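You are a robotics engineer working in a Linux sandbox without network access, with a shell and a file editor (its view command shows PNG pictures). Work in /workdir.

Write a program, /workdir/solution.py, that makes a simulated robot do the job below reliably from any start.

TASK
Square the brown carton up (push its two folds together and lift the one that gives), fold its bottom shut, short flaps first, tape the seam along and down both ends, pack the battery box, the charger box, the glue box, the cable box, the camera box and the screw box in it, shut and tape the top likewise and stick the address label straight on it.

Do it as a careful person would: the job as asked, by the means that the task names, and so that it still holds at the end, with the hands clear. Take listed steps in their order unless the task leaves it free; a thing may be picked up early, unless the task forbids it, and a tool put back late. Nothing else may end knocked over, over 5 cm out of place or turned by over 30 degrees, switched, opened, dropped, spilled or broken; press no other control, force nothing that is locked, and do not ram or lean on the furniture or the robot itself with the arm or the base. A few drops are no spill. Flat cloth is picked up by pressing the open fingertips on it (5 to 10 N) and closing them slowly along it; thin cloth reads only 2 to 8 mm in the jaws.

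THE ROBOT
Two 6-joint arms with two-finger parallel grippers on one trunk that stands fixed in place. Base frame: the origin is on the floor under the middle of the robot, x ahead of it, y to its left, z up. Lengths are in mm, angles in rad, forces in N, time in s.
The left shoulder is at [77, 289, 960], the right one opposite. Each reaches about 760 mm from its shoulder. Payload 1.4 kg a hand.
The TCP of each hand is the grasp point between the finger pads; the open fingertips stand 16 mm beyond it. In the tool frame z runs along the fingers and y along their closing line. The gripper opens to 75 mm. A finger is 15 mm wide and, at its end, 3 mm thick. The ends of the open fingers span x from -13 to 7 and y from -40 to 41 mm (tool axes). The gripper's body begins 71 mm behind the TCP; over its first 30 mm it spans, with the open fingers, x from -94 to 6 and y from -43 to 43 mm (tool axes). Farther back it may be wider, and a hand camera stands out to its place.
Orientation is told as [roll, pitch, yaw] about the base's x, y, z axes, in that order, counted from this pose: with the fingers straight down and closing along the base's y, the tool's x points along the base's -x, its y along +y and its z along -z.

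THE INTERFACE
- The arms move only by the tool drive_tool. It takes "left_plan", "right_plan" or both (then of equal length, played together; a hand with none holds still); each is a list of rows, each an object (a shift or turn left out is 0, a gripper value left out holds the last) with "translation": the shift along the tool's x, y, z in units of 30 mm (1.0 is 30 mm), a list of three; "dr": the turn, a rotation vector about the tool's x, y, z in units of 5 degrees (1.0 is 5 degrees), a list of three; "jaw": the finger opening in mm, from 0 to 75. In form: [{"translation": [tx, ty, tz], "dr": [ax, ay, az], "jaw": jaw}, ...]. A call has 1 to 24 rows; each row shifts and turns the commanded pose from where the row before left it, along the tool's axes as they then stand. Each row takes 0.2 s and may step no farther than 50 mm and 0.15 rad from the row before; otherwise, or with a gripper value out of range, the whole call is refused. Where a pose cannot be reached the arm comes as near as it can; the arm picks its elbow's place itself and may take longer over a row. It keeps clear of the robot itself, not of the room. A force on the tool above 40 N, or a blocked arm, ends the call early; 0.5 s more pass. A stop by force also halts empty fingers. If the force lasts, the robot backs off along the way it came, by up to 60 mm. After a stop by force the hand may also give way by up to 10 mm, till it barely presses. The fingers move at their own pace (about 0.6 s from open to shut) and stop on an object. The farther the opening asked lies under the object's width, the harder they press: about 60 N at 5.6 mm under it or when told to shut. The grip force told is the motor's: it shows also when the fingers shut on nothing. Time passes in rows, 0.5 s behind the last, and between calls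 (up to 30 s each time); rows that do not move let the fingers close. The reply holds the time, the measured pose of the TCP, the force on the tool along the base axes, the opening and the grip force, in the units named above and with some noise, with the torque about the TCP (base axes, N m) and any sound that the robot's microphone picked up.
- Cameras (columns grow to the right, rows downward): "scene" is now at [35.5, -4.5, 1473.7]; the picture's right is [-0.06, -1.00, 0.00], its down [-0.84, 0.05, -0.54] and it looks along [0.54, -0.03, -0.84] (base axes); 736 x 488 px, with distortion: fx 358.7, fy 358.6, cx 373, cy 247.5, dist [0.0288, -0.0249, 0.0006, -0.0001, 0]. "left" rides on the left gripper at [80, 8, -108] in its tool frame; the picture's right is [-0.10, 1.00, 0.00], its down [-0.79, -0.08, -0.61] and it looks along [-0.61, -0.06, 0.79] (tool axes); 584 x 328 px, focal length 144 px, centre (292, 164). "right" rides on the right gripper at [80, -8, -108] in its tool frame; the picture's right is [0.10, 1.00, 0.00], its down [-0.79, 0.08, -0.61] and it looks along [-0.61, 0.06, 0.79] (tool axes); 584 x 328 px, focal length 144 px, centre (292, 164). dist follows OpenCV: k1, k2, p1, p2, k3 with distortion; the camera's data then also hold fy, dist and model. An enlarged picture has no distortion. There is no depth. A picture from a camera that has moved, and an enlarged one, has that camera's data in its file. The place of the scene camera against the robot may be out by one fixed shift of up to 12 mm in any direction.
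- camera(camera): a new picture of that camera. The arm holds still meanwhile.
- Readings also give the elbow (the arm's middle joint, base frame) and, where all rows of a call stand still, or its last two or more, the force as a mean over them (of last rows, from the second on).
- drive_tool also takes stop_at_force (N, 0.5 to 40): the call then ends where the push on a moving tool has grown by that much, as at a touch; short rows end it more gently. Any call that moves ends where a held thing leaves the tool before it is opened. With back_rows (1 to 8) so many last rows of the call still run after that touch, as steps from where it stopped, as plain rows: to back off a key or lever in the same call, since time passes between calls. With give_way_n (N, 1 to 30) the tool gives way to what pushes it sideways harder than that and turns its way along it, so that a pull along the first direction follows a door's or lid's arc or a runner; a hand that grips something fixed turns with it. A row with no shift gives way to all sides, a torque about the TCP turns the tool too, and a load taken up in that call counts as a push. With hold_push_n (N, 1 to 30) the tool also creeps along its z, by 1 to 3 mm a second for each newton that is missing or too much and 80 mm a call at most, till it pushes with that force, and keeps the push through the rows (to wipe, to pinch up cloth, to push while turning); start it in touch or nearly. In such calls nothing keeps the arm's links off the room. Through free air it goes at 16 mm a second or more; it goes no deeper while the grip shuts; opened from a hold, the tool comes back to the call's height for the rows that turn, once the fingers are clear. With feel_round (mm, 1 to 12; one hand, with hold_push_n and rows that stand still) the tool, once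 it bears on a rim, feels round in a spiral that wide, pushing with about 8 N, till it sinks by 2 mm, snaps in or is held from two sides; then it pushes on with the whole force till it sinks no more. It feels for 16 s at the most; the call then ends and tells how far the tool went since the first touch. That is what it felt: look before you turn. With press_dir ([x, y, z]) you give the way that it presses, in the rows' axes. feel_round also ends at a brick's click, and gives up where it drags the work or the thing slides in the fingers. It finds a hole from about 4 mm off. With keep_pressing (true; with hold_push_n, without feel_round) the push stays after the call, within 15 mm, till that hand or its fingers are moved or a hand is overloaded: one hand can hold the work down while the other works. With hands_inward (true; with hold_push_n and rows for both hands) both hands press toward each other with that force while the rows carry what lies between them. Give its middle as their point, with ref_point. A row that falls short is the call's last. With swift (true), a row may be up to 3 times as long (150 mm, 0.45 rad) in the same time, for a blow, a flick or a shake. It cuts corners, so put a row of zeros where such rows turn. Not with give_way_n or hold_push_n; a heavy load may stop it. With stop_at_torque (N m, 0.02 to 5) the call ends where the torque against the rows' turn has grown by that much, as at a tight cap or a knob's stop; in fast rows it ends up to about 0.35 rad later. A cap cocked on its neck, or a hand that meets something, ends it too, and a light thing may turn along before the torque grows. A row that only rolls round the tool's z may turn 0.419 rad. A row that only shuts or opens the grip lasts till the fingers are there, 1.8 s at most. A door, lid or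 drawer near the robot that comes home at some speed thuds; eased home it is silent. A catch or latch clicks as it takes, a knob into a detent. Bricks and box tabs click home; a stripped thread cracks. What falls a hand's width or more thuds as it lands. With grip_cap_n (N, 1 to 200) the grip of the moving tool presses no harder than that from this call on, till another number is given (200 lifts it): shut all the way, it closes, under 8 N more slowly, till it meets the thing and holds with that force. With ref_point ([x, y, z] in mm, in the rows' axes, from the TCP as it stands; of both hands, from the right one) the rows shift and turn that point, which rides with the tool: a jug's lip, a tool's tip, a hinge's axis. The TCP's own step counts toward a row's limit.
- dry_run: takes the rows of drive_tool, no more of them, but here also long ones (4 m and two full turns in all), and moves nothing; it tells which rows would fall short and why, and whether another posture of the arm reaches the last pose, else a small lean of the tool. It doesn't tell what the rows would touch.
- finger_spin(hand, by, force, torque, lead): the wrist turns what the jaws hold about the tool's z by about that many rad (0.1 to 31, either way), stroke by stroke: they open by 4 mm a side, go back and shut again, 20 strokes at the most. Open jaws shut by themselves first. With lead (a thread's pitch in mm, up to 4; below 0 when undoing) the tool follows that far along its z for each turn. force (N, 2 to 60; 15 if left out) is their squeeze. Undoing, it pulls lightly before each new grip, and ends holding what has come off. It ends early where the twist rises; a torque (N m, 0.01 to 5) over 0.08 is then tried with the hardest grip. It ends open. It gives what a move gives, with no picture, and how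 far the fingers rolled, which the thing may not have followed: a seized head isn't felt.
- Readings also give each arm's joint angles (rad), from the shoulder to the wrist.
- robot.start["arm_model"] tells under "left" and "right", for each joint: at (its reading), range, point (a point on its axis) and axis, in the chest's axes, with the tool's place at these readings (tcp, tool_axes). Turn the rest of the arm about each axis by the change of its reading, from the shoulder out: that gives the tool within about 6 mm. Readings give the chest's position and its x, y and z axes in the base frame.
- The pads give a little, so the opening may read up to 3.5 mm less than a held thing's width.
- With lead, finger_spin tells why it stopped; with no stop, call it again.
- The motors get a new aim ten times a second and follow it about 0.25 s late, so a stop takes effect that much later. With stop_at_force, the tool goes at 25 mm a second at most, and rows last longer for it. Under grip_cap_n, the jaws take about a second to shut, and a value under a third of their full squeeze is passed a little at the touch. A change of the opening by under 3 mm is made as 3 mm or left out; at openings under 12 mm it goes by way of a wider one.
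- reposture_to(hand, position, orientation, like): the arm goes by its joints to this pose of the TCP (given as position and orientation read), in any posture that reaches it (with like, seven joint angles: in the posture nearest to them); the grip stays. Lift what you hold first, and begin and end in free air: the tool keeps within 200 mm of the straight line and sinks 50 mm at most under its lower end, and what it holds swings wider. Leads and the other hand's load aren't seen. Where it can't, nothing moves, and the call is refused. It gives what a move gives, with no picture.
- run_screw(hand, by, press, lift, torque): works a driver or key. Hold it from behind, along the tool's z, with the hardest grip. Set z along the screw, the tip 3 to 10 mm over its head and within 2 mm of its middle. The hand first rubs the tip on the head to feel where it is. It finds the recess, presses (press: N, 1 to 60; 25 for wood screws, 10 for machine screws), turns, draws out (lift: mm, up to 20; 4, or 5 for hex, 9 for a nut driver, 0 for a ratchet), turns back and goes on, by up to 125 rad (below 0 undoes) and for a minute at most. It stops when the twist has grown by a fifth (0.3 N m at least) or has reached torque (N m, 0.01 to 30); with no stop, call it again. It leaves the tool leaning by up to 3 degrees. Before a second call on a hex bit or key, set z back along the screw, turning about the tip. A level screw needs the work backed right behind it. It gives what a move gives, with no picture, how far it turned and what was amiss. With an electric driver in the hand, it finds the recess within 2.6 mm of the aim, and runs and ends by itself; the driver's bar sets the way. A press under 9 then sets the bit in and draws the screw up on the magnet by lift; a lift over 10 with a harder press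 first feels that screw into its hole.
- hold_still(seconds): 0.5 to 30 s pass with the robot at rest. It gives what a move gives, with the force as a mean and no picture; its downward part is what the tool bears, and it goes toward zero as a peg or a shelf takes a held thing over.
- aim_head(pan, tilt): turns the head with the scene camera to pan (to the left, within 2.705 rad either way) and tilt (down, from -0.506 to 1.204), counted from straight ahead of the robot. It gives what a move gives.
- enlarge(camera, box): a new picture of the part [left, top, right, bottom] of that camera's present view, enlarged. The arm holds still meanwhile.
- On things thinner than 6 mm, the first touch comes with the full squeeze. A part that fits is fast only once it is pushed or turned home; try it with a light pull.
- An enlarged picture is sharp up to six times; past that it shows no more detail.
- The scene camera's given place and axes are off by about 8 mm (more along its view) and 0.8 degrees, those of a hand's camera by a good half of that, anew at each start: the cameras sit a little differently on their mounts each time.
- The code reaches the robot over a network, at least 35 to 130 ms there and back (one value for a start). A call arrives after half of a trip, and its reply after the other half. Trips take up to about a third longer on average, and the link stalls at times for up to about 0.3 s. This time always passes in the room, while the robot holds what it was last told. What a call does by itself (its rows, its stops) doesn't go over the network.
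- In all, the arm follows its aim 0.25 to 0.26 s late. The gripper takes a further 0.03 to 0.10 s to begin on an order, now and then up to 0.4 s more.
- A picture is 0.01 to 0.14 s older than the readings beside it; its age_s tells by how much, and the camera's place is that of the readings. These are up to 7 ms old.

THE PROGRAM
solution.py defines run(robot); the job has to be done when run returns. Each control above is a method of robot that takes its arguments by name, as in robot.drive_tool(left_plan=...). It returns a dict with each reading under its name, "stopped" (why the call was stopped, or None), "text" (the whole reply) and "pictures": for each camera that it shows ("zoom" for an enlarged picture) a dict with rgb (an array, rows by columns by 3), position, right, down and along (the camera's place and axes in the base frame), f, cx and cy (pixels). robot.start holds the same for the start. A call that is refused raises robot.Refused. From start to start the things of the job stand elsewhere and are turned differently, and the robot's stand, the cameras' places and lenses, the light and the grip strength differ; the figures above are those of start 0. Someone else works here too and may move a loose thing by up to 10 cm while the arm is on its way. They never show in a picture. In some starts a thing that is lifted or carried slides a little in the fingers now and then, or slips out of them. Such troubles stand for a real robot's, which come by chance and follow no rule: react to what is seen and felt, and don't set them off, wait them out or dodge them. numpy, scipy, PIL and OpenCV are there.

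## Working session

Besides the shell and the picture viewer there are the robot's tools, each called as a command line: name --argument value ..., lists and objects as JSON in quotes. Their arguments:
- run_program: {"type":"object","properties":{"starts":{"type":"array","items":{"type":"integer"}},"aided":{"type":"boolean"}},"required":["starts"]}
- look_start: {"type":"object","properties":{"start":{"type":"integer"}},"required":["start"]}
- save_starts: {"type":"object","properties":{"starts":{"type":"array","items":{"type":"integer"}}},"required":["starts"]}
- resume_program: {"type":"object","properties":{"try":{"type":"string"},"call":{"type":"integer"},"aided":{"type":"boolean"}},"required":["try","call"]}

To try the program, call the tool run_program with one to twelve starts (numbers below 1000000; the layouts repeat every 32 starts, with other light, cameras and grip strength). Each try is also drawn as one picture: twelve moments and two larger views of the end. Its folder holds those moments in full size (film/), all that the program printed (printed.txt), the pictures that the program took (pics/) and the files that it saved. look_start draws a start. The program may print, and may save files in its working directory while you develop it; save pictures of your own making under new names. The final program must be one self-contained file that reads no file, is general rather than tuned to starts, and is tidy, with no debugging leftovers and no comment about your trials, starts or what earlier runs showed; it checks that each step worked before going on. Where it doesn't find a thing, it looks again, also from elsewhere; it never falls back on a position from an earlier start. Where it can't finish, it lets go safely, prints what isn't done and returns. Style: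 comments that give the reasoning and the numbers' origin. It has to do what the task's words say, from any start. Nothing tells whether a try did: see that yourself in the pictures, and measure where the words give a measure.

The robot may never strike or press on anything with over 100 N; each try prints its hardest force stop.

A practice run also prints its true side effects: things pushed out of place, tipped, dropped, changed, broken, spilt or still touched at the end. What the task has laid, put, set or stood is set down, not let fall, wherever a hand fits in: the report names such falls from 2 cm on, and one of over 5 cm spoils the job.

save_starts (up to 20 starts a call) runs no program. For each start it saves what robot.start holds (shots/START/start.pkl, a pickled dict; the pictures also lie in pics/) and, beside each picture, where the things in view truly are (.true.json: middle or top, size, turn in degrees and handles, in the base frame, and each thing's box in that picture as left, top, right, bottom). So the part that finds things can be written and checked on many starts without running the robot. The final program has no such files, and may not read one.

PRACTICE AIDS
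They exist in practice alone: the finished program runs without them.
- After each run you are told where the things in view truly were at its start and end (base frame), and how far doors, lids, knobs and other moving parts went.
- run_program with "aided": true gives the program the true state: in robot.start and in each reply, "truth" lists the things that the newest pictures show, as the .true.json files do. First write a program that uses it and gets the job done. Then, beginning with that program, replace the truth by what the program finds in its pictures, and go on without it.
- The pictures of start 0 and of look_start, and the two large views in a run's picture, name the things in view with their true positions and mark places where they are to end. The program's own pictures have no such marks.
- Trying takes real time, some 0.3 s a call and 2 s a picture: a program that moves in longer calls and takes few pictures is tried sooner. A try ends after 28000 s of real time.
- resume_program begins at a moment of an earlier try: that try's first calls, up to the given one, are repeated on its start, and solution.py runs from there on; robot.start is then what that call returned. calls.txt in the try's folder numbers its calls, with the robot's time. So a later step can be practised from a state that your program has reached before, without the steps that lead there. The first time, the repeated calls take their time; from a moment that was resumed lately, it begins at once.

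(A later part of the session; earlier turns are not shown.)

```bash
cd /workdir && cat src/core.py src/bot.py
```

```text
import functools
import itertools
import math
import re

import cv2
import numpy as np
from scipy.linalg import block_diag
from scipy.spatial.transform import Rotation

TABLE = 740.0
X, Y, Z = np.eye(3)
DOWN = np.diag([-1.0, 1.0, -1.0])
LEVEL = np.column_stack([-Z, Y, X])
HANDS = ("left", "right")
SIDE = {"left": 1.0, "right": -1.0}


def vec(*a):
    return np.array(a, float)


def both(of_hand):
    return {hand: of_hand(hand) for hand in HANDS}


def unit(v):
    return np.asarray(v, float) / np.linalg.norm(v)


def sin(degrees):
    return math.sin(math.radians(degrees))


def cos(degrees):
    return math.cos(math.radians(degrees))


def heading(v):
    return math.degrees(math.atan2(v[1], v[0]))


def turn(axis, degrees):
    return from_rotvec(axis * math.radians(degrees))


def rotvec(R):
    return Rotation.from_matrix(R).as_rotvec()


def from_rotvec(v):
    return cv2.Rodrigues(np.asarray(v, float))[0]


def leaning(yaw, forward, leftward, roll=0.0):
    """Fingers down, then leant forward and to the left of the heading yaw, then rolled about themselves."""
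    return turn(Z, yaw) @ turn(Y, -forward) @ turn(X, leftward) @ DOWN @ turn(Z, roll)


def compose(pose, inner):
    """A pose given in the frame of another."""
    return pose[0] + pose[1] @ inner[0], pose[1] @ inner[1]


def inverse(pose):
    return -pose[1].T @ pose[0], pose[1].T


def shifted(pose, by):
    return pose[0] + by, pose[1]


def wrap(degrees, period=360.0):
    return (degrees + period / 2) % period - period / 2


# The middle of the fingertips' ends, and their corner on the camera's side, in the tool frame.
TIP, TIP_CORNER = vec(-3, 0, 16), vec(7, 0, 16)
# Link lengths and joint ranges as robot.start["arm_model"] gives them.
UPPER, FORE, FORE_BEND = 264.0, math.hypot(245, 60), math.atan2(60, 245)
WRIST_LINK, TCP_FROM_WRIST = 74.0, vec(44.0, 0.0, 166.3)
LOW = np.array([-2.583, -1.536, 0.035, -1.536, 0.035, -2.059])
HIGH = np.array([3.019, 2.059, 3.054, 1.536, 3.107, 2.059])


def joints_for(hand, p, R):
    """The six joint angles that put the TCP at this pose, elbow up; None beyond the arm's length."""
    s = -SIDE[hand]
    w = p - R @ TCP_FROM_WRIST - vec(60, 300 * SIDE[hand], 960)
    yaw = math.atan2(w[1], w[0])
    M = from_rotvec(-yaw * Z) @ R
    z = M[:, 2]
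    swing = math.asin(np.clip(z[1], -1, 1))
    best = None
    for flip in (0, 1):
        pitch = math.atan2(-z[2], z[0]) + flip * math.pi
        sw = swing if not flip else wrap(math.pi - swing, 2 * math.pi)
        rest = (from_rotvec(pitch * Y) @ from_rotvec(sw * Z)).T @ M
        roll = math.atan2(rest[2, 1], rest[1, 1])
        r = math.hypot(w[0], w[1]) - 20 - WRIST_LINK * math.cos(pitch)
        h = w[2] + WRIST_LINK * math.sin(pitch)
        d = math.hypot(r, h)
        c = (d * d - UPPER ** 2 - FORE ** 2) / (2 * UPPER * FORE)
        if abs(c) > 1:
            continue
        bend = math.acos(c)
        shoulder = math.atan2(r, h) - math.atan2(FORE * math.sin(bend), UPPER + FORE * math.cos(bend))
        elbow = bend + FORE_BEND
        wrist = wrap(pitch - shoulder - elbow + math.pi / 2, 2 * math.pi)
        q = np.array([s * yaw, shoulder, elbow, wrist, math.pi / 2 - s * sw, s * roll])
        if best is None or slack(q) > slack(best):
            best = q
    return best


def slack(q):
    """Distance (rad) of the tightest joint from its end. An elbow within 0.4 rad of straight counts as at its end:
    there the readings no longer tell where the hand is."""
    if q is None:
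        return -1.0
    return float(min((q - LOW).min(), (HIGH - q).min(), q[2] - FORE_BEND - 0.4))


def reach(hand, p, R):
    return slack(joints_for(hand, p, R))


def pose_for(hand, q):
    s = -SIDE[hand]
    A = from_rotvec(s * q[0] * Z)
    pitch = q[1] + q[2] - math.pi / 2 + q[3]
    fore = q[1] + q[2] - FORE_BEND
    w = vec(20 + UPPER * math.sin(q[1]) + FORE * math.sin(fore) + WRIST_LINK * math.cos(pitch), 0,
            UPPER * math.cos(q[1]) + FORE * math.cos(fore) - WRIST_LINK * math.sin(pitch))
    R = A @ from_rotvec(pitch * Y) @ from_rotvec(s * (math.pi / 2 - q[4]) * Z) @ from_rotvec(s * q[5] * X) @ LEVEL
    return vec(60, 300 * SIDE[hand], 960) + A @ w + R @ TCP_FROM_WRIST, R


def read_pose(reply, hand):
    return np.array(reply[hand + "_position"], float), Rotation.from_euler("xyz", reply[hand + "_orientation"]).as_matrix() @ DOWN


def read_joints(reply, hand):
    return np.delete(np.array(reply[hand + "_joint angles"], float), 2)


def jacobian(hand, q):
    """Rows: TCP shift (m) and turn (rad) per rad of each joint."""
    p, R = pose_for(hand, q)
    cols = []
    for dq in np.eye(6) * 1e-5:
        p1, R1 = pose_for(hand, q + dq)
        cols.append(np.r_[(p1 - p) / 1000, rotvec(R1 @ R.T)] / 1e-5)
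    return np.array(cols).T


class Failed(Exception):
    """A step could not be done; the text says which."""


def blend(a, b, t):
    return a[0] + (b[0] - a[0]) * t, a[1] @ from_rotvec(rotvec(a[1].T @ b[1]) * t)


def apart(a, b):
    """Distance (mm) and angle (degrees) between two poses."""
    return float(np.linalg.norm(a[0] - b[0])), math.degrees(np.linalg.norm(rotvec(a[1].T @ b[1])))


# Each joint is a spring (N m per rad) with dry friction (the lag in rad at which it starts to move).
STIFFNESS = vec(80, 80, 80, 10, 10, 10)
EMPTY = np.zeros((0, 4))
TRIM_LIMIT = vec(20, 30, 30, 60, 60, 60) / 1000


def stiction(q):
    """The shoulder's friction grows with the load, that is with how far out the wrist is."""
    out = UPPER * math.sin(q[1]) + FORE * math.sin(q[1] + q[2] - FORE_BEND)
    return vec(4.5, 3.5 + 0.029 * abs(out), 9, 10, 9, 8) / 1000


class Arm:
    """One arm's wanted pose, and the command that makes the soft joints arrive there."""

    def __init__(self, hand, reply):
        self.hand = hand
        self.push = np.zeros(3)
        self.load = (0.0, np.zeros(3))
        self.point, self.carried = TIP, EMPTY
        self.zero, self.base = np.zeros(6), np.zeros(3)
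        self.restart(reply)

    def place(self, q):
        """Where the tool truly is at these joint readings."""
        p, R = pose_for(self.hand, q + self.zero)
        return p + self.base, R

    def joints(self, p, R):
        """The joint readings at which the tool truly has this pose."""
        q = joints_for(self.hand, p - self.base, R)
        return None if q is None else q - self.zero

    def calibrate(self, error):
        self.zero, self.base = np.radians(error[:6]), error[6:].copy()
        self.goal = self.place(self.q)

    def restart(self, reply):
        self.sent = read_pose(reply, self.hand)
        self.q = read_joints(reply, self.hand)
        self.goal = self.place(self.q)
        self.drag, self.trim, self.push = np.zeros(6), np.zeros((2, 6)), np.zeros(3)

    def lever(self, q, point):
        """Joint torques per newton along x, y and z at this point of the tool frame."""
        J = jacobian(self.hand, q)
        return J[:3].T + np.cross(J[3:].T, pose_for(self.hand, q)[1] @ point / 1000)

    def bend(self, q, push):
        """How far each joint's spring is wound up by the load and by a push at the working point."""
        if not self.load[0] and not np.any(push):
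            return np.zeros(6)
        return (self.lever(q, self.point) @ push + self.lever(q, self.load[1])[:, 2] * self.load[0]) / STIFFNESS

    def lead(self):
        """How far each joint's command runs ahead for friction; trim corrects it for either way."""
        return self.drag * stiction(self.q) + (self.trim[0] * (1 - self.drag) + self.trim[1] * (1 + self.drag)) / 2

    def command(self, pose, push):
        q = self.joints(*pose)
        if q is None:
            raise Failed(f"the {self.hand} hand cannot reach {np.round(pose[0])}")
        self.drag = np.clip(self.drag + (q - self.q) / 0.003, -1, 1)
        self.goal, self.q, self.push = pose, q, push
        return pose_for(self.hand, np.clip(q + self.lead() + self.bend(q, push), LOW + 0.004, HIGH - 0.004))


class Arms:
    """Both arms, driven through absolute poses (position, orientation matrix) in the base frame."""

    def __init__(self, robot):
        self.robot = robot
        self.reply, self.heard = robot.start, ""
        self.arm = {h: Arm(h, robot.start) for h in HANDS}

    def pose(self, hand):
        return self.arm[hand].place(read_joints(self.reply, hand))

    def reach(self, hand, pose):
        return slack(self.arm[hand].joints(*pose))

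    def goal(self, hand):
        return self.arm[hand].goal

    def width(self, hand):
        return float(self.reply[hand + "_width"])

    def lag(self, hand):
        """How far the working point is short of its goal."""
        return self.spot(hand, self.goal(hand)) - self.spot(hand)

    def play(self, paths, jaw=None, push=None, **options):
        """One pose a row for each hand, while the push (N) ramps to the given one."""
        count = len(next(iter(paths.values())))
        ramps = {h: (self.arm[h].push, np.array((push or {}).get(h, self.arm[h].push), float)) for h in paths}
        commands = [{h: self.arm[h].sent for h in paths}]
        for i in range(count):
            a = commands[-1]
            b = {h: self.arm[h].command(paths[h][i], f0 + (f1 - f0) * (i + 1) / count) for h, (f0, f1) in ramps.items()}
            # A row may be 50 mm and 8.6 degrees at most.
            n = max(1, *(math.ceil(max(d / 48, t / 8.4)) for d, t in (apart(a[h], b[h]) for h in paths)))
            commands += [{h: blend(a[h], b[h], (k + 1) / n) for h in paths} for k in range(n)]
        for first in range(0, len(commands) - 1, 24):
            self.send(commands[first:first + 25], jaw or {}, options)

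    def send(self, commands, jaw, options):
        """One call, from the first of these commands through the others."""
        plans = {}
        for hand in commands[0]:
            steps = [compose(inverse(a[hand]), b[hand]) for a, b in zip(commands, commands[1:])]
            plans[hand + "_plan"] = [{"translation": (p / 30).tolist(), "dr": (np.degrees(rotvec(R)) / 5).tolist()} for p, R in steps]
            if hand in jaw:
                plans[hand + "_plan"][0]["jaw"] = float(jaw[hand])
            self.arm[hand].sent = commands[-1][hand]
        self.reply = self.robot.drive_tool(**plans, **options)
        self.heard += " ".join(str(value) for key, value in self.reply.items() if "sound" in key or "heard" in key)
        short = {h: str(v) for h in commands[0] for k, v in self.reply.items() if k.startswith(h) and "out of reach" in k}
        if not short and not self.reply["stopped"]:
            return
        # After a stop the robot commands the pose it has come to; after a row that fell short, as much of that row as it could.
        for hand in commands[0]:
            self.arm[hand].restart(self.reply)
            if not self.reply["stopped"]:
                row = min(int(re.search(r"row (\d+)", text)[1]) for text in short.values())
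                missed = re.search(r"short by ([\d.]+) mm", short.get(hand, ""))
                last, earlier = commands[row][hand], commands[row - 1][hand]
                self.arm[hand].sent = blend(last, earlier, min(1, float(missed[1]) / max(apart(earlier, last)[0], 1e-3)) if missed else 0)
        raise Failed(f"a move was cut short ({self.reply['stopped'] or short})")

    def follow(self, ways, step=30.0, swing=7.0, rows=1, **options):
        """Go straight from pose to pose, at most step mm and swing degrees a row; hands keep in step."""
        paths = {h: [] for h in ways}
        last = {h: self.goal(h) for h in ways}
        for i in range(len(next(iter(ways.values())))):
            n = max(rows, *(math.ceil(max(d / step, t / swing) - 1e-6) for d, t in (apart(last[h], w[i]) for h, w in ways.items())))
            for h, w in ways.items():
                paths[h] += [blend(last[h], w[i], (k + 1) / n) for k in range(n)]
                last[h] = w[i]
        self.play(paths, **options)

    def line(self, hand, pose, jaw=None, push=None, **options):
        self.follow({hand: [pose]}, jaw=None if jaw is None else {hand: jaw},
                    push=None if push is None else {hand: push}, **options)

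    def together(self, pose_of, push_of=None, **options):
        """Both hands go straight to their poses; pose and push are functions of the hand."""
        self.follow(both(lambda hand: [pose_of(hand)]), push=push_of and both(push_of), **options)

    def shift(self, hand, by, **options):
        self.line(hand, shifted(self.goal(hand), by), **options)

    def arc(self, hand, stops, pace=1.0):
        """The poses, a row apart, as the joints turn evenly from one of these joint readings to the next."""
        path = []
        for a, b in zip(stops, stops[1:]):
            for n in itertools.count(max(1, int(np.abs(b - a).max() / 0.15))):
                leg = [self.arm[hand].place(a + (b - a) * k / n) for k in range(n + 1)]
                if all(d < 38 * pace and t < 7.2 * pace for d, t in map(apart, leg, leg[1:])):
                    break
            path += leg[1:]
        return path

    def settle(self, *hands, within=1.5, tries=4):
        """In free air: lead each joint on by what it still lacks."""
        for _ in range(tries):
            off = [h for h in hands if np.any(np.array(apart(self.pose(h), self.goal(h))) > (within, max(0.6, within / 2)))]
            if not off:
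                return
            for hand in off:
                arm = self.arm[hand]
                lack = arm.q - read_joints(self.reply, hand)
                lack[np.abs(lack) < (0.0015, 0.0015, 0.0015, 0.003, 0.003, 0.005)] = 0
                onward = lack * arm.drag > 0.9 * np.abs(lack)
                arm.trim += np.where(onward, lack, 0) * np.array([lack < 0, lack > 0])
                arm.trim = np.clip(arm.trim, -TRIM_LIMIT, TRIM_LIMIT)
                arm.drag = np.where(lack != 0, np.sign(lack), arm.drag)
            self.play({h: [self.goal(h)] for h in off})

    def spot(self, hand, pose=None):
        """Where the working point (fingertip, roller) is, now or at the given pose."""
        p, R = pose or self.pose(hand)
        return p + R @ self.arm[hand].point

    def hold(self, seconds):
        self.reply = self.robot.hold_still(seconds=seconds)

    def grip(self, hand, jaw, **options):
        self.play({hand: [self.goal(hand)]}, jaw={hand: jaw}, **options)
        return self.width(hand)
```

```bash
cd /workdir && cat src/things.py src/see.py
```

```text
# ---------------------------------------------------------------- the things' shapes

CORNERS = np.array(list(itertools.product((0, 1), repeat=3)), float)
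# Length, width and height, in the order of packing.
BOXES = {"battery": (88, 52, 18), "charger": (72, 46, 34), "glue": (104, 30, 26),
         "cable": (84, 44, 24), "camera": (56, 42, 22), "screw": (58, 38, 20)}
# The carton: half its inner length and width, half a wall's height, flap length and card thickness.
HALF_LONG, HALF_WIDE, HALF_HIGH, FLAP, CARD = 120.0, 85.0, 51.0, 86.0, 3.6
# Height of the walls' middle when it rests on a long wall, the open top flaps, the other wall, the bottom.
MIDDLE = TABLE + vec(HALF_WIDE + CARD, HALF_HIGH + FLAP - 1, HALF_WIDE + CARD, HALF_HIGH + 1.5)
# Height of the shut flaps when the carton is upside down, and when it is upright.
TOP = {tipped: MIDDLE[tipped] + HALF_HIGH + 3 for tipped in (1, 3)}
WALLS, TIPPED = 3, 12
BOARD, BOARD_LEAN = (420.0, 297.0), 25.0
# The label juts 24 mm from its feeder; the fingertips take the first 12.
LABEL, LABEL_HEIGHT, LABEL_GRIP = (114.0, 76.0), 815.0, -45.0
# The tape gun, seen from above with the handle toward -x, from the middle of its bounding box.
ROLL, ROLL_RADIUS, HUB_RADIUS, ROLLER, HANDLE_Y = vec(36.5, 10, 0), 53.5, 37.0, vec(142.5, -49, 0), -17.0
GUN_HEIGHT, GUN_WEIGHT, GUN_BALANCE = TABLE + 29, 4.4, vec(20, 0, 0)
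# Tool poses in the gun's frame. Only with the camera toward the gun's head does the arm reach the whole seam.
CARRY_GRIP = vec(-70, HANDLE_Y, 0), leaning(0, 0, 0)
TAPE_GRIP = vec(-55, HANDLE_Y, 0), leaning(0, 0, 0, 180)


def block(low, high):
    return np.asarray(low, float) + CORNERS * np.subtract(high, low)


def on_table(state, height):
    """The pose of a thing whose state begins with x, y and yaw."""
    return vec(state[0], state[1], height), turn(Z, state[2])


def placed(parts, pose):
    return [part @ pose[1].T + pose[0] for part in parts]


def box_shape(name, state):
    """The white box shows against the table by its bright top alone, the others by their colour."""
    length, width, height = BOXES[name]
    material, foot = ("white", height) if name == "charger" else (name, 0)
    part = block((-length / 2, -width / 2, foot), (length / 2, width / 2, height))
    return [(material, p) for p in placed([part], on_table(state, TABLE))]


def label_shape(state):
    """The state is x, y, yaw and height."""
    half = vec(*LABEL, 0) / 2
    return [("white", p) for p in placed([block(-half, half)], on_table(state, state[3]))]


def board_shape(state):
    half = BOARD[0] / 2
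    foot, K = on_table(state, TABLE)
    return [("white", p) for p in placed([block((0, -half, 0), (3, half, BOARD[1]))], (foot, K @ turn(Y, BOARD_LEAN)))]


def gun_shape(pose):
    ring = np.array([(cos(a), sin(a), 0) for a in range(0, 360, 12)])
    roll, hub = np.vstack([ROLL + ROLL_RADIUS * ring + z * Z for z in (-24.5, 24.5)]), ROLL + HUB_RADIUS * ring + 24.5 * Z
    handle = block((-150, HANDLE_Y - 9.6, -16), (-22, HANDLE_Y + 9.6, 13.5))
    return list(zip(("tape", "red", "red"), placed([roll, hub, handle], pose)))


def finger_shape(pose):
    """The shut fingers as their own camera sees them: half widths along the tool's z, on the side toward it."""
    rungs = np.array([[(7, y, z), (7, -y, z)] for y, z in ((1.2, 10.1), (6.2, -16.5), (22.9, -56.7))])
    return [("black", p) for p in placed([np.vstack(rungs[:2]), np.vstack(rungs[1:])], pose)]


def carton_shape(state):
    """The state is x, y, yaw, the angle of the walls (0 flat, 90 square) and the flaps' angles (0 open,
    90 shut): left, back, right and front at the bottom, then at the top. The carton begins lying on its
    front wall, bottom toward -x; the last entry tells how often it has been tipped away from the robot."""
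    tipped = round(state[TIPPED])
    lean = 2 * HALF_WIDE * vec(0, -cos(state[3]), sin(state[3]))
    hinges = [vec(0, HALF_LONG, -HALF_WIDE), vec(0, HALF_LONG, -HALF_WIDE) + lean,
              vec(0, -HALF_LONG, -HALF_WIDE) + lean, vec(0, -HALF_LONG, -HALF_WIDE)]
    parts = []
    for side in range(4):
        start, run = hinges[side], hinges[(side + 1) % 4] - hinges[side]
        along = unit(run)
        out, high = np.cross(along, X), HALF_HIGH - (4 if side % 2 == 0 else 0)
        parts.append(start - high * X + CORNERS @ [2 * high * X, run, CARD * out])
        for end, angle in ((-1, state[4 + side]), (1, state[8 + side])):
            edge, face = end * cos(angle) * X - sin(angle) * out, end * sin(angle) * X + cos(angle) * out
            root = start + 3 * along + end * high * X + CARD / 2 * (out - face)
            parts.append(root + CORNERS @ [FLAP * edge, run - 6 * along, CARD * face])
    middle, K = on_table(state, MIDDLE[tipped])
    return [("card", p) for p in placed(parts, (middle, K @ turn(Y, 90 * tipped)))]


@functools.lru_cache(64)
def shape_of(name, *state):
    if name in BOXES:
        return box_shape(name, state)
    if name == "gun":
        return gun_shape(on_table(state, GUN_HEIGHT))
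    return {"carton": carton_shape, "label": label_shape, "board": board_shape}[name](state)


# ---------------------------------------------------------------- seeing

# Share of red and of blue in each material, after dividing by the table's grey; that takes out the
# camera's colour cast and the light. The white things are told by their brightness instead.
TINTS = {"card": (0.29, -0.29), "battery": (-0.19, -0.08), "glue": (0.03, 0.23), "cable": (-0.33, 0.39),
         "camera": (0.68, -0.37), "screw": (0.43, -0.58), "red": (0.72, -0.39), "tape": (0.5, -0.46)}

# How large the unknown errors may be (mm, degrees). The scene camera: shift and turn. An arm: the zeros
# of its joints and a shift. A hand's camera: shift and turn on its mount.
ERRORS = {"scene": vec(12, 12, 12, 0.8, 0.8, 0.8),
          **{hand: vec(0.4, 0.4, 0.7, 2.5, 1.3, 2, 10, 4, 3) for hand in HANDS},
          **{hand + " camera": vec(3, 3, 7, 0.3, 0.3, 0.3) for hand in HANDS}}


def moved(pose, error):
    """A pose shifted and turned along its own axes."""
    return pose[0] + pose[1] @ error[:3], pose[1] @ from_rotvec(np.radians(error[3:]))


def gun_in_hand(slip):
    """The gun's pose in the tool frame, after it has slipped so much from the taping grip."""
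    return compose(moved((np.zeros(3), np.eye(3)), slip), inverse(TAPE_GRIP))


def lookup(image, pixels):
    """The image between its pixels (whose middles lie at half numbers); NaN outside."""
    flat = (pixels.reshape(-1, pixels.shape[-2], 2) - 0.5).astype(np.float32)
    found = cv2.remap(image, flat[..., 0], flat[..., 1], cv2.INTER_LINEAR, borderValue=(np.nan,) * 4)
    return found.reshape(pixels.shape[:-1] + image.shape[2:])


class View:
    """One picture, and where things fall in it. world holds the states of things and the errors."""

    def __init__(self, picture, camera, reading):
        self.name, self.rgb = camera, picture["rgb"].astype(np.float32)
        self.pose = np.array(picture["position"]), np.column_stack([picture[k] for k in ("right", "down", "along")])
        self.focal, self.centre = vec(picture["f"], picture.get("fy", picture["f"])), vec(picture["cx"], picture["cy"])
        self.dist = picture.get("dist", np.zeros(5))
        self.q = {hand: read_joints(reading, hand) for hand in HANDS}
        if camera in HANDS:
            p, R = read_pose(reading, camera)
            self.mount = R.T @ (self.pose[0] - p), R.T @ self.pose[1]

    def camera(self, world):
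        if self.name not in HANDS:
            return moved(self.pose, world["scene"])
        return moved(compose(self.tool(self.name, world), self.mount), world[self.name + " camera"])

    def tool(self, hand, world):
        p, R = pose_for(hand, self.q[hand] + np.radians(world[hand][:6]))
        return p + world[hand][6:], R

    def shape(self, name, world):
        if name == "fingers":
            return finger_shape(self.tool(self.name, world))
        if name == "slip":
            return gun_shape(compose(self.tool("right", world), gun_in_hand(world["slip"])))
        return shape_of(name, *world[name])

    def pixels(self, points, world):
        """NaN for points behind the lens."""
        p, axes = self.camera(world)
        seen = (points - p) @ axes
        flat = seen[..., :2] / np.where(seen[..., 2:] > 15, seen[..., 2:], np.nan)
        k1, k2, p1, p2, k3 = self.dist
        r2 = np.minimum((flat ** 2).sum(-1, keepdims=True), 2.0)
        skew = 2 * (flat @ vec(p2, p1))[..., None] * flat + r2 * vec(p2, p1)
        return (flat * (1 + r2 * (k1 + r2 * (k2 + r2 * k3))) + skew) * self.focal + self.centre

    def table_grey(self, world):
        """The commonest colour among the nearly neutral ones where the table must be."""
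        spots = np.array([[(x, y, TABLE) for x in range(360, 700, 8)] for y in range(-560, 320, 8)])
        colours = lookup(self.rgb, np.nan_to_num(self.pixels(spots, world), nan=-9)).reshape(-1, 3)
        colours = colours[np.ptp(colours, axis=1) < 0.25 * colours.mean(1)]
        grey = np.median(colours, axis=0)
        return np.median(colours[np.abs(colours / grey - 1).max(1) < 0.3], axis=0)

    def balance(self, grey):
        relative = cv2.GaussianBlur(self.rgb, (0, 0), 0.6) / grey.astype(np.float32)
        self.light = relative.mean(2)
        self.tint = (relative[..., ::2] - self.light[..., None]) / (self.light[..., None] + 0.02)
        self.matches = {}

    def match(self, material):
        """1 where the picture has that material's colour, 0 on the table; NaN on the black gripper."""
        if material not in self.matches:
            if material == "red":
                # Red and blue together are short of green: that tells the gun's hub from its orange roll.
                like = np.clip((self.tint.sum(2) - 0.07) / 0.2, 0, 1) * (self.tint[..., 0] > 0.2)
            elif material in TINTS:
                tint = np.float32(TINTS[material])
                like = np.clip(1 - np.linalg.norm(self.tint - tint, axis=2) / np.linalg.norm(tint), 0, 0.8) / 0.8
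                like[self.light < 0.27] = np.nan
            elif material == "black":
                like = np.clip((0.85 - self.light) / 0.5, 0, 1)
            else:
                # White is about 1.6 times as bright as what lies round it, in a shadow too.
                like = np.log(np.clip(self.light, 0.5, 2)) / math.log(1.6)
            self.matches[material] = like.astype(np.float32)
        return self.matches[material]

    def likeliest(self, material):
        """Its match, but only where no material of a truly different colour fits better."""
        if material == "white":
            return np.clip((self.light - 1.1) / 0.45, 0, 1) * (np.linalg.norm(self.tint, axis=2) < 0.2)
        off = {other: np.linalg.norm(self.tint - np.float32(tint), axis=2) for other, tint in TINTS.items()}
        return np.nan_to_num(self.match(material)) * (off[material] < np.min(list(off.values()), axis=0) + 0.04)

    def outline(self, shape, world):
        """Points on the silhouette of a shape made of convex parts: their weights on the shape's corners,
        their pixels, the outward normals and the part that each belongs to."""
        corners = self.pixels(np.vstack([points for _, points in shape]), world)
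        cover, rows, first = np.zeros(self.rgb.shape[:2], np.uint8), [], 0
        materials = [material for material, _ in shape]
        for part, (material, points) in enumerate(shape):
            own = corners[first:first + len(points)]
            if np.all(np.abs(own) < 5000):
                hull = first + cv2.convexHull(own.astype(np.float32), returnPoints=False)[:, 0]
                cv2.fillConvexPoly(cover, np.round((corners[hull] - 0.5) * 16).astype(np.int32), 1 + materials.index(material), shift=4)
                for a, b in zip(hull, np.roll(hull, -1)):
                    step = corners[b] - corners[a]
                    count = min(int(np.linalg.norm(step) / 3), 24)
                    rows += [(a, b, (k + 0.5) / count, *unit(vec(step[1], -step[0])), part) for k in range(count)]
            first += len(points)
        rows = np.array(rows).reshape(-1, 6)
        mix = np.eye(first)[rows[:, 0].astype(int)] * (1 - rows[:, 2:3]) + np.eye(first)[rows[:, 1].astype(int)] * rows[:, 2:3]
        at, normal = self.pixels(mix @ np.vstack([points for _, points in shape]), world), rows[:, 3:5]
        part = rows[:, 5].astype(int)
        outside = lookup(cover.astype(np.float32), (at + 2.5 * normal)[None])[0] if len(rows) else np.zeros(0)
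        free = np.abs(outside - [1 + materials.index(materials[k]) for k in part]) > 0.9
        return mix[free], at[free], normal[free], part[free]

    def contrast(self, shape, part, at, normal):
        """How much more like its part's material the picture is just inside each point than just outside."""
        found = np.full(at.shape[:-1], np.nan, np.float32)
        for material in {material for material, _ in shape}:
            own = np.array([shape[k][0] == material for k in part], bool)
            if own.any():
                image, here, across = self.match(material), at[:, own], normal[own]
                found[:, own] = sum(lookup(image, here - d * across) - lookup(image, here + d * across) for d in (0.7, 1.8)) / 2
        return found

    def edges(self, shape, world, play):
        """Where the silhouette truly is: shifted as a whole by up to play mm, then point by point across.
        Gives the corner weights, normals and pixels of the points found, and how many could be expected."""
        mix, at, normal, part = self.outline(shape, world)
        if len(at) < 8:
            return mix[:0], normal[:0], at[:0], len(at)
        p, axes = self.camera(world)
        reach_px = min(play * self.focal[0] / max((shape[0][1].mean(0) - p) @ axes[:, 2], 60), 90)
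        if reach_px > 4:
            steps = np.linspace(-reach_px, reach_px, 2 * int(reach_px / 2) + 1)
            shifts, few = np.array(list(itertools.product(steps, steps))), slice(None, None, 1 + len(at) // 120)
            score = np.nan_to_num(self.contrast(shape, part[few], at[few] + shifts[:, None], normal[few])).mean(1)
            at = at + shifts[np.argmax(score * (1 - 0.15 * np.linalg.norm(shifts, axis=1) / reach_px))]
        across = np.arange(-1, 1.01, 1 / 12) * np.clip(reach_px / 2, 3, 12)
        strength = self.contrast(shape, part, at + across[:, None, None] * normal, normal)
        lit, strength = np.isfinite(strength[len(across) // 2]), np.nan_to_num(strength)
        best = strength.argmax(0)
        peak = np.maximum(strength - 0.6 * strength.max(0), 0) * (np.abs(across[:, None] - across[best]) < 2.5)
        good = (strength.max(0) > 0.3) & (best > 0) & (best < len(across) - 1)
        offset = (across @ peak)[good] / peak.sum(0)[good]
        return mix[good], normal[good], at[good] + offset[:, None] * normal[good], max(np.sum(lit | good), len(at) / 3)


def fit(world, views, names, free, plays):
    """Adjust the free entries of world, each within about the given spreads, till the named shapes' silhouettes
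    lie on the pictures' edges; once for each of the narrowing plays. Gives the share of the outline in view that
    was found."""
    spread = np.concatenate([np.pad(free[key], (0, len(world[key]) - len(free[key]))) for key in free])
    expected = np.concatenate([world[key] * (key not in ERRORS) for key in free])
    state = np.concatenate([world[key] for key in free])
    cuts, loose = np.cumsum([len(world[key]) for key in free])[:-1], np.flatnonzero(spread)

    def shapes(view, world):
        return [view.shape(name, world) for name in names if name != "fingers" or view.name in HANDS]

    def misses(state):
        trial = {**world, **dict(zip(free, np.split(state, cuts)))}
        corners = [np.vstack([points for _, points in sum(shapes(view, trial), [])]) for view in views]
        return np.concatenate([((view.pixels(mix @ own, trial) - at) * normal).sum(1)
                               for view, own, (mix, normal, at) in zip(views, corners, targets)])

    for play in plays:
        found = [[view.edges(shape, world, play) for shape in shapes(view, world)] for view in views]
        targets = [(block_diag(*[f[0] for f in row]), *(np.vstack([f[k] for f in row]) for k in (1, 2))) for row in found]
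        if sum(len(at) for _, _, at in targets) < 8:
            return 0.0
        for _ in range(3):
            miss = np.nan_to_num(misses(state), nan=99.0)
            slopes = np.nan_to_num([(misses(state + np.eye(len(state))[k] * 0.01) - miss) * 100 * spread[k] for k in loose]).T
            # Neighbouring points err together, so each counts as if it were 3 px unsure; outliers fade out.
            weight = 1 / (1 + (miss / max(0.7, 2 * np.median(np.abs(miss)))) ** 2) / 3 ** 2
            slopes = np.where(miss[:, None] == 99.0, 0, slopes)
            pull = slopes.T @ (weight * miss) + (state - expected)[loose] / spread[loose]
            state[loose] -= spread[loose] * np.linalg.solve(slopes.T @ (weight[:, None] * slopes) + np.eye(len(loose)), pull)
        world.update(zip(free, np.split(state.copy(), cuts)))
    return float(np.sum(np.abs(miss) < 2) / sum(f[3] for row in found for f in row))
```

```bash
cd /workdir && cat src/find.py src/room.py src/poses.py
```

```text
# ---------------------------------------------------------------- finding things that may be anywhere

CELL = 3.0
# The table is 700 deep; its last part lies in the wall's shadow and holds nothing.
TABLE_USED = 620.0
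GRID = np.stack(np.meshgrid(np.arange(120, 1100, CELL), np.arange(-1000, 650, CELL), 0.0, indexing="ij"), -1)[:, :, 0]


def from_above(view, world, image, height):
    """The image as it would look from straight above, if all in it lay at this height."""
    return np.nan_to_num(lookup(image.astype(np.float32), view.pixels(GRID + height * Z, world)))


def paint(canvas, corners, grow=0):
    """Fill the convex hull of corners (column, row), grown by so many cells."""
    hull = cv2.convexHull(np.round(corners).astype(np.int32))
    cv2.fillConvexPoly(canvas, hull, 1)
    if grow:
        cv2.polylines(canvas, [hull], True, 1, 2 * grow)


def patches(mask, least):
    """The cells of each patch of at least so many square mm, the largest first."""
    count, number, stats, _ = cv2.connectedComponentsWithStats(mask.astype(np.uint8))
    areas = stats[:, cv2.CC_STAT_AREA] * CELL ** 2
    return [GRID[number == k][:, :2] for k in sorted(range(1, count), key=lambda k: -areas[k]) if areas[k] > least]


def find_table(view, world):
    """Near right and far left corner. The table stands square to the robot and is bluer than floor and wall."""
    warmth = cv2.GaussianBlur(view.tint[..., 0] - view.tint[..., 1], (0, 0), 1)
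    mask = from_above(view, world, (warmth < 0.045) & (view.light > 0.6), TABLE) > 0.5
    found = patches(cv2.morphologyEx(mask.astype(np.uint8), cv2.MORPH_OPEN, np.ones((11, 11))), 250 ** 2)
    if not found:
        raise Failed("the table is not in sight")
    x, y = np.vstack(found).T
    near = np.percentile([x[y == line].min() for line in np.unique(y)], 30)
    spans = np.array([(y[x == line].min(), y[x == line].max()) for line in np.unique(x)])
    return np.array([(near, np.percentile(spans[:, 0], 30)), (near + TABLE_USED, np.percentile(spans[:, 1], 60))])


def find_board(view, world):
    """Middle (x, y) and yaw of the instruction board's foot: the longest side of the white patch that faces the robot."""
    on_it = np.all((GRID[..., :2] > world["table"][0]) & (GRID[..., :2] < world["table"][1]), axis=2)
    white = on_it & (from_above(view, world, view.likeliest("white"), TABLE) > 0.4)
    found = patches(cv2.morphologyEx(white.astype(np.uint8), cv2.MORPH_CLOSE, np.ones((4, 4))), 130 ** 2)
    if not found:
        raise Failed("the instruction board is not in sight")
    hull = cv2.approxPolyDP(cv2.convexHull(found[0].astype(np.float32)), 8, True)[:, 0].astype(float)
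    a, b = max(zip(hull, np.roll(hull, -1, 0)), key=lambda side: side[0][1] - side[1][1])
    return vec(*(a + b) / 2, heading(a - b) - 90)


def search(view, world, name, known):
    """Slide and turn a thing's shape over the table to where its colours fill it and end at its outline; what
    the known things cover is left out. Gives that place and a score of at most 1."""
    def shape(yaw):
        return shape_of(name, 0, 0, yaw, *world[name][3:])

    covered = np.zeros(view.light.shape, np.uint8)
    for _, points in sum((view.shape(other, world) for other in known), []):
        corners = view.pixels(points, world)
        if np.all(np.abs(corners) < 5000):
            paint(covered, corners, 1)
    parts = shape(0)
    maps = {material: from_above(view, world, view.likeliest(material) * (1 - covered), points[:, 2].mean()) for material, points in parts}
    half = int(max(np.linalg.norm(points[:, :2], axis=1).max() for _, points in parts) / CELL) + 6
    allowed = np.all((GRID[..., :2] > world["table"][0]) & (GRID[..., :2] < world["table"][1]), axis=2)
    best = (None, -1.0)
    for yaw in range(-90, 270 if name == "gun" else 90, 5 if name == "carton" else 10):
        score = 0
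        for material, image in maps.items():
            inner, outer = np.zeros((2, 2 * half + 1, 2 * half + 1), np.float32)
            for points in (points for kind, points in shape(yaw) if kind == material):
                paint(inner, points[:, 1::-1] / CELL + half)
                paint(outer, points[:, 1::-1] / CELL + half, 5)
            rim = outer - inner
            score = score + cv2.filter2D(image, -1, inner / inner.sum() - 0.8 * rim / rim.sum()) * allowed / len(maps)
        if score.max() > best[1]:
            best = vec(*GRID[np.unravel_index(score.argmax(), score.shape)][:2], yaw), float(score.max())
    return best


# ---------------------------------------------------------------- keeping clear

# A finger as balls (x, y from its pad, z, radius), then the gripper's body and the camera on its stalk.
FINGER_BALLS = np.array([(-8, 1, 12, 4), (2, 1, 12, 4), (-20, 3, -15, 6), (0, 3, -15, 6), (-55, 8, -55, 8), (-3, 8, -55, 8), (-35, 25, -55, 8)])
BODY_BALLS = np.array([(-44 + r * cos(a), 0.85 * r * sin(a), z, 12) for z, r in ((-81, 38), (-100, 38), (-135, 28), (-166, 25)) for a in range(0, 360, 45)]
                      + [(30, 0, -112, 10), (55, 0, -112, 10), (85, 0, -112, 24)])
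# The robot's own stand, as far as the robot keeps its arms off it.
STAND = vec(0, 0, 429), np.eye(3), vec(158, 430, 429)
TABLE_TOP = vec(600, 0, TABLE - 50), np.eye(3), vec(420, 1100, 50)


def tip_at(point, R, tip=TIP):
    return point - R @ tip, R


def local(place, *point):
    """A point given ahead of and left of a place (x, y, yaw), and by its height over the floor."""
    return vec(place[0], place[1], 0) + turn(Z, place[2]) @ vec(*point)


def cuboid(shape, K):
    """Middle, axes and half sizes of the block with these axes that holds the shape."""
    corners = np.vstack([points for _, points in shape]) @ K
    return K @ (corners.max(0) + corners.min(0)) / 2, K, np.ptp(corners, axis=0) / 2


def arm_balls(hand, pose, width, carried=EMPTY):
    """Balls (x, y, z, radius) that cover the hand, what it carries, and the arm."""
    finger = FINGER_BALLS + (0, width / 2, 0, 0)
    balls = np.vstack([finger, finger * (1, -1, 1, 1), BODY_BALLS, carried])
    balls[:, :3] = balls[:, :3] @ pose[1].T + pose[0]
    q = joints_for(hand, *pose)
    if q is None:
        return balls
    swung, fore = from_rotvec(-SIDE[hand] * q[0] * Z), q[1] + q[2] - FORE_BEND
    upper, forearm = (length * swung @ vec(math.sin(angle), 0, math.cos(angle)) for length, angle in ((UPPER, q[1]), (FORE, fore)))
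    elbow = vec(60, 300 * SIDE[hand], 960) + 20 * swung @ X + upper
    links = [(*(elbow - upper * t), 50) for t in (0.25, 0.5, 0.75)] + [(*(elbow + forearm * t), 50 - 10 * t) for t in (0, 0.25, 0.5, 0.75, 1)]
    return np.vstack([balls, links, (*(pose[0] - pose[1] @ TCP_FROM_WRIST), 42)])


def gap(balls, blocks):
    """The least distance between any ball and any block; negative where they overlap."""
    least = 1000.0
    for middle, K, half in blocks:
        beyond = np.abs((balls[:, :3] - middle) @ K) - half
        least = min(least, (np.linalg.norm(np.maximum(beyond, 0), axis=1) + np.minimum(beyond.max(1), 0) - balls[:, 3]).min())
    return least


def gap_between(balls, others):
    return (np.linalg.norm(balls[:, None, :3] - others[:, :3], axis=2) - balls[:, 3:] - others[:, 3]).min()


def footprint(place, ahead, left):
    """Balls just over the table that fill these two ranges, ahead of and left of a place."""
    spans = [np.linspace(low + 10, high - 10, int((high - low) / 22) + 1) for low, high in (ahead, left)]
    points = np.array([(a, b, TABLE + 12) for a in spans[0] for b in spans[1]])
    return np.column_stack([points @ turn(Z, place[2]).T + vec(*place[:2], 0), np.full(len(points), 10.0)])


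def best_of(options, rating):
    """The first option that is rated 1 or more, else the best one; and its rating."""
    best = (None, -math.inf)
    for option in options:
        mark = rating(option)
        if mark > best[1]:
            best = option, mark
        if mark >= 1:
            break
    return best


def places_near(place, xs, ys, yaws):
    """A grid of places, those nearest to the given one first; a degree counts like 3 mm."""
    return sorted((vec(*option) for option in itertools.product(xs, ys, yaws)), key=lambda option: distance(option, place))


def distance(a, b):
    return math.hypot(a[0] - b[0], a[1] - b[1], 3 * wrap(a[2] - b[2]))


# ---------------------------------------------------------------- the hands' poses at the carton

def ledge_pose(place, ahead, height):
    """The left fingertip's corner at the near edge of the flat carton, leant so far that the rising flap misses
    it; leant more to the right where the carton is hard to reach."""
    return tip_at(local(place, ahead, -16, height), leaning(place[2], 34, -np.clip(25 - (place[1] + 150) / 4, 25, 45), 90), TIP_CORNER)


def lifting_pose(place, angle, table=TABLE + 2.5):
    """The right fingers as a wedge under the right fold; as that rises they move to the face of its wall."""
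    R = leaning(place[2], 10, 40)
    at_fold = local(place, -35, -HALF_LONG - 172 * cos(angle), table + 2 + 172 * sin(angle)) + R[:, 2] * min(4 + angle, 25)
    on_wall = local(place, -20, -HALF_LONG - 150 * cos(angle) - 8 * sin(angle), table + 2 + 150 * sin(angle) - 8 * cos(angle))
    return tip_at(at_fold + (on_wall - at_fold) * np.clip((angle - 60) / 30, 0, 1), R)


def poke_pose(hand, stop, lean, off=0.0):
    """A shut fingertip on an end wall. A stop is the point between the fingertips, the carton's yaw and how far it
    has been tipped; the lean is forward and inward."""
    (point, yaw, tipped), side = stop, SIDE[hand]
    return tip_at(point + turn(Z, yaw) @ Y * side * (HALF_LONG + 3 + off), leaning(yaw, lean[0] - tipped, -lean[1] * side))


def short_flap_pose(hand, place, top, angle, off=3.0):
    """A fingertip outside a short flap. Past 100 degrees it moves toward the crease and stands more upright,
    to stay clear of the end wall."""
    side, past = SIDE[hand], max(angle - 100, 0)
    arm = 68 - 0.3 * past
    point = local(place, 0, side * (HALF_LONG + 1 - arm * sin(angle) + off * cos(angle)), top - 4 + arm * cos(angle) + off * sin(angle))
    return tip_at(point, leaning(place[2], 5, -side * (28 - 0.3 * past), 90 * side))


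def long_flap_pose(hand, place, top, angle, off=3.0):
    """The left fingertip outside the near long flap, the right one outside the far flap, leant as its reach needs."""
    side, arm = SIDE[hand], 70 - 0.4 * max(angle - 50, 0)
    point = local(place, -side * (HALF_WIDE + 2 - arm * sin(angle) + off * cos(angle)), 20 * side, top - 1 + arm * cos(angle) + off * sin(angle))
    forward = 10 if hand == "left" else np.clip(6 + (math.hypot(place[0] + 25, place[1] + 280) - 450) / 2.5, 6, 24)
    return tip_at(point, leaning(place[2], forward, -45 * side, 90 * side))


def straddle_pose(place, top, above):
    """The open left fingers astride the seam, one on each long flap."""
    return tip_at(local(place, 0, 45, top + 1 + above), leaning(place[2], 0, -55, 90), TIP_CORNER)


def pin_pose(place, top, above):
    """The left fingertip on the far flap, beside the roller's track."""
    return tip_at(local(place, 66, 30, top + above), leaning(place[2] - 142, 52, 0, -90))


def taping_pose(place, held, along, height, pitch, aside=0.0):
    """The right hand level, across the seam, with the gun's head down and pitched toward the way it goes. The
    place given is the roller's; held is the gun's pose in the tool frame."""
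    gun = tip_at(local(place, aside, along, height), leaning(place[2], 90, 0, pitch) @ TAPE_GRIP[1].T, ROLLER)
    return compose(gun, inverse(held))


def gun_balls(held):
    balls = np.array([(*ROLL, 56), (*ROLLER, 14), (*(ROLL + ROLLER) / 2, 30), (-135, HANDLE_Y, 0, 18)])
    return np.column_stack([balls[:, :3] @ held[1].T + held[0], balls[:, 3]])


def box_balls(name, held):
    length, width, height = BOXES[name]
    points = np.array([(x * (length - height) / 2, y * (width - height) / 2, height / 2) for x in (-1, 0, 1) for y in (-1, 1)])
    return np.column_stack([points @ held[1].T + held[0], np.full(6, height / 2)])


def hand_for(name):
    return "right" if name == "gun" else "left"


def frame_of(name, state):
    return on_table(state, GUN_HEIGHT if name == "gun" else TABLE)


def grasps_for(name, upright=False):
    """Tool poses in a thing's own frame, the plainest first. For packing only upright ones will do; they hold a
    box 8 mm off its middle, so that it lies in the middle of the carton when the hand does."""
    if name == "gun":
        return [TAPE_GRIP] + [(CARRY_GRIP[0], leaning(0, forward, 0)) for forward in (0, 15, 30, 40) if not upright]
    length, _, height = BOXES[name]
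    leans = [(0, 0), (5, 0), (-5, 0)] if upright else [(f * s, side) for side in (0, 9, -9) for f in range(0, 51, 10) for s in (1, -1)]
    yaws = (0, 180) if upright or length > 60 else (0, 180, 90, 270)
    return [tip_at(turn(Z, yaw) @ vec(8 * upright, 0, max(height - 15, 5 + 10 * abs(sin(forward)))), leaning(yaw, forward, side))
            for forward, side in leans for yaw in yaws]


def width_in(name, grasp):
    """How wide the thing is between the fingers."""
    return 21.0 if name == "gun" else BOXES[name][1 if abs(grasp[1][1, 1]) > 0.7 else 0]


# Where each box goes: how far ahead of the carton's middle, on which other box, and how far the hand leans for it
# to get its bulk past the wall. The ends stay free for the short flaps to swing in.
LANES = {"battery": (-3, (), 0), "charger": (54, (), 22), "glue": (-55, (), -18),
         "cable": (-3, ("battery",), 0), "camera": (50, ("charger",), 18), "screw": (-3, ("battery", "cable"), 0)}


def packing_pose(place, name, grasp):
    """The left hand lengthwise in the carton, camera to the left: only so does it fit in."""
    ahead, under, lean = LANES[name]
    height = TABLE + 2 * CARD + sum(BOXES[other][2] for other in under) + BOXES[name][1] / 2 * abs(sin(lean))
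    K = turn(Z, place[2]) @ turn(Y, -lean) @ turn(Z, 90 if grasp[1][0, 0] > 0 else -90)
    return compose((local(place, ahead, 0, height), K), grasp)


def entry_pose(place, lean):
    """A held box just over the open top flaps."""
    return tip_at(local(place, 0, -12, MIDDLE[3] + HALF_HIGH + FLAP + 42), leaning(place[2], lean * 2 / 3, -lean, 90))


def label_pose(place, along, height, roll, lean=55):
    """The left fingers slanting down toward the label, one over and one under it."""
    return tip_at(local(place, along, 0, height), leaning(place[2], lean, 0, roll))


def label_spot(place):
    """On the near long flap, long side along the seam, as the board shows it."""
    return vec(*local(place, -42, 0, 0)[:2], place[2] - 90)


def dab_pose(spot, along, across, above=0.0):
    """The right fingertip on the label."""
    return tip_at(local(spot, along, across, TOP[3] + above), leaning(spot[2], -25, 25))


def poke_point(place, tipped, offset):
    """The point between the fingertips: so far from the walls' middle toward the top flaps."""
    return local(place, 0, 0, MIDDLE[tipped]) + turn(Z, place[2]) @ turn(Y, 90 * tipped) @ X * offset


def moving_way(start, end, tipped):
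    """Stops that lift the carton just off the table, held over its centre of mass, and set it down elsewhere."""
    a, b = (poke_point(place, tipped, (0, -10, 0, 18)[tipped]) for place in (start, end))
    return [(a, start[2], 0)] + [(a + (b - a) * t + 7 * Z, start[2] + (end[2] - start[2]) * t, 0) for t in (0, 0.25, 0.5, 0.75, 1)] + [(b, end[2], 0)]


def tipping_way(start, end, tipped):
    """Stops that turn the carton a quarter round its centre of mass, its lowest edge 20 mm over the table."""
    offset = 13 if tipped else 0
    a, b = poke_point(start, tipped, offset), poke_point(end, tipped + 1, offset)
    way = [(a, start[2], 0)]
    for angle in range(0, 91, 15):
        point = a + (b - a) * angle / 90
        point[2] = TABLE + 20 + (a[2] - TABLE) * cos(angle) + (b[2] - TABLE) * sin(angle)
        way.append((point, start[2] + (end[2] - start[2]) * angle / 90, angle))
    return way + [(b - Z, end[2], 90)]


def flat_between(a, b, t):
    """The flat carton part of the way from one place to another, turning about its own middle."""
    start, end = local(a, 0, -HALF_WIDE, 0), local(b, 0, -HALF_WIDE, 0)
    yaw = a[2] + wrap(b[2] - a[2]) * t
    return vec(*local((*(start + (end - start) * t)[:2], yaw), 0, HALF_WIDE, 0)[:2], yaw)


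def flat_footprint(place, left=HALF_LONG):
    return footprint(place, (-HALF_HIGH - FLAP, HALF_HIGH + FLAP), (-HALF_LONG - 2 * HALF_WIDE, left))
```

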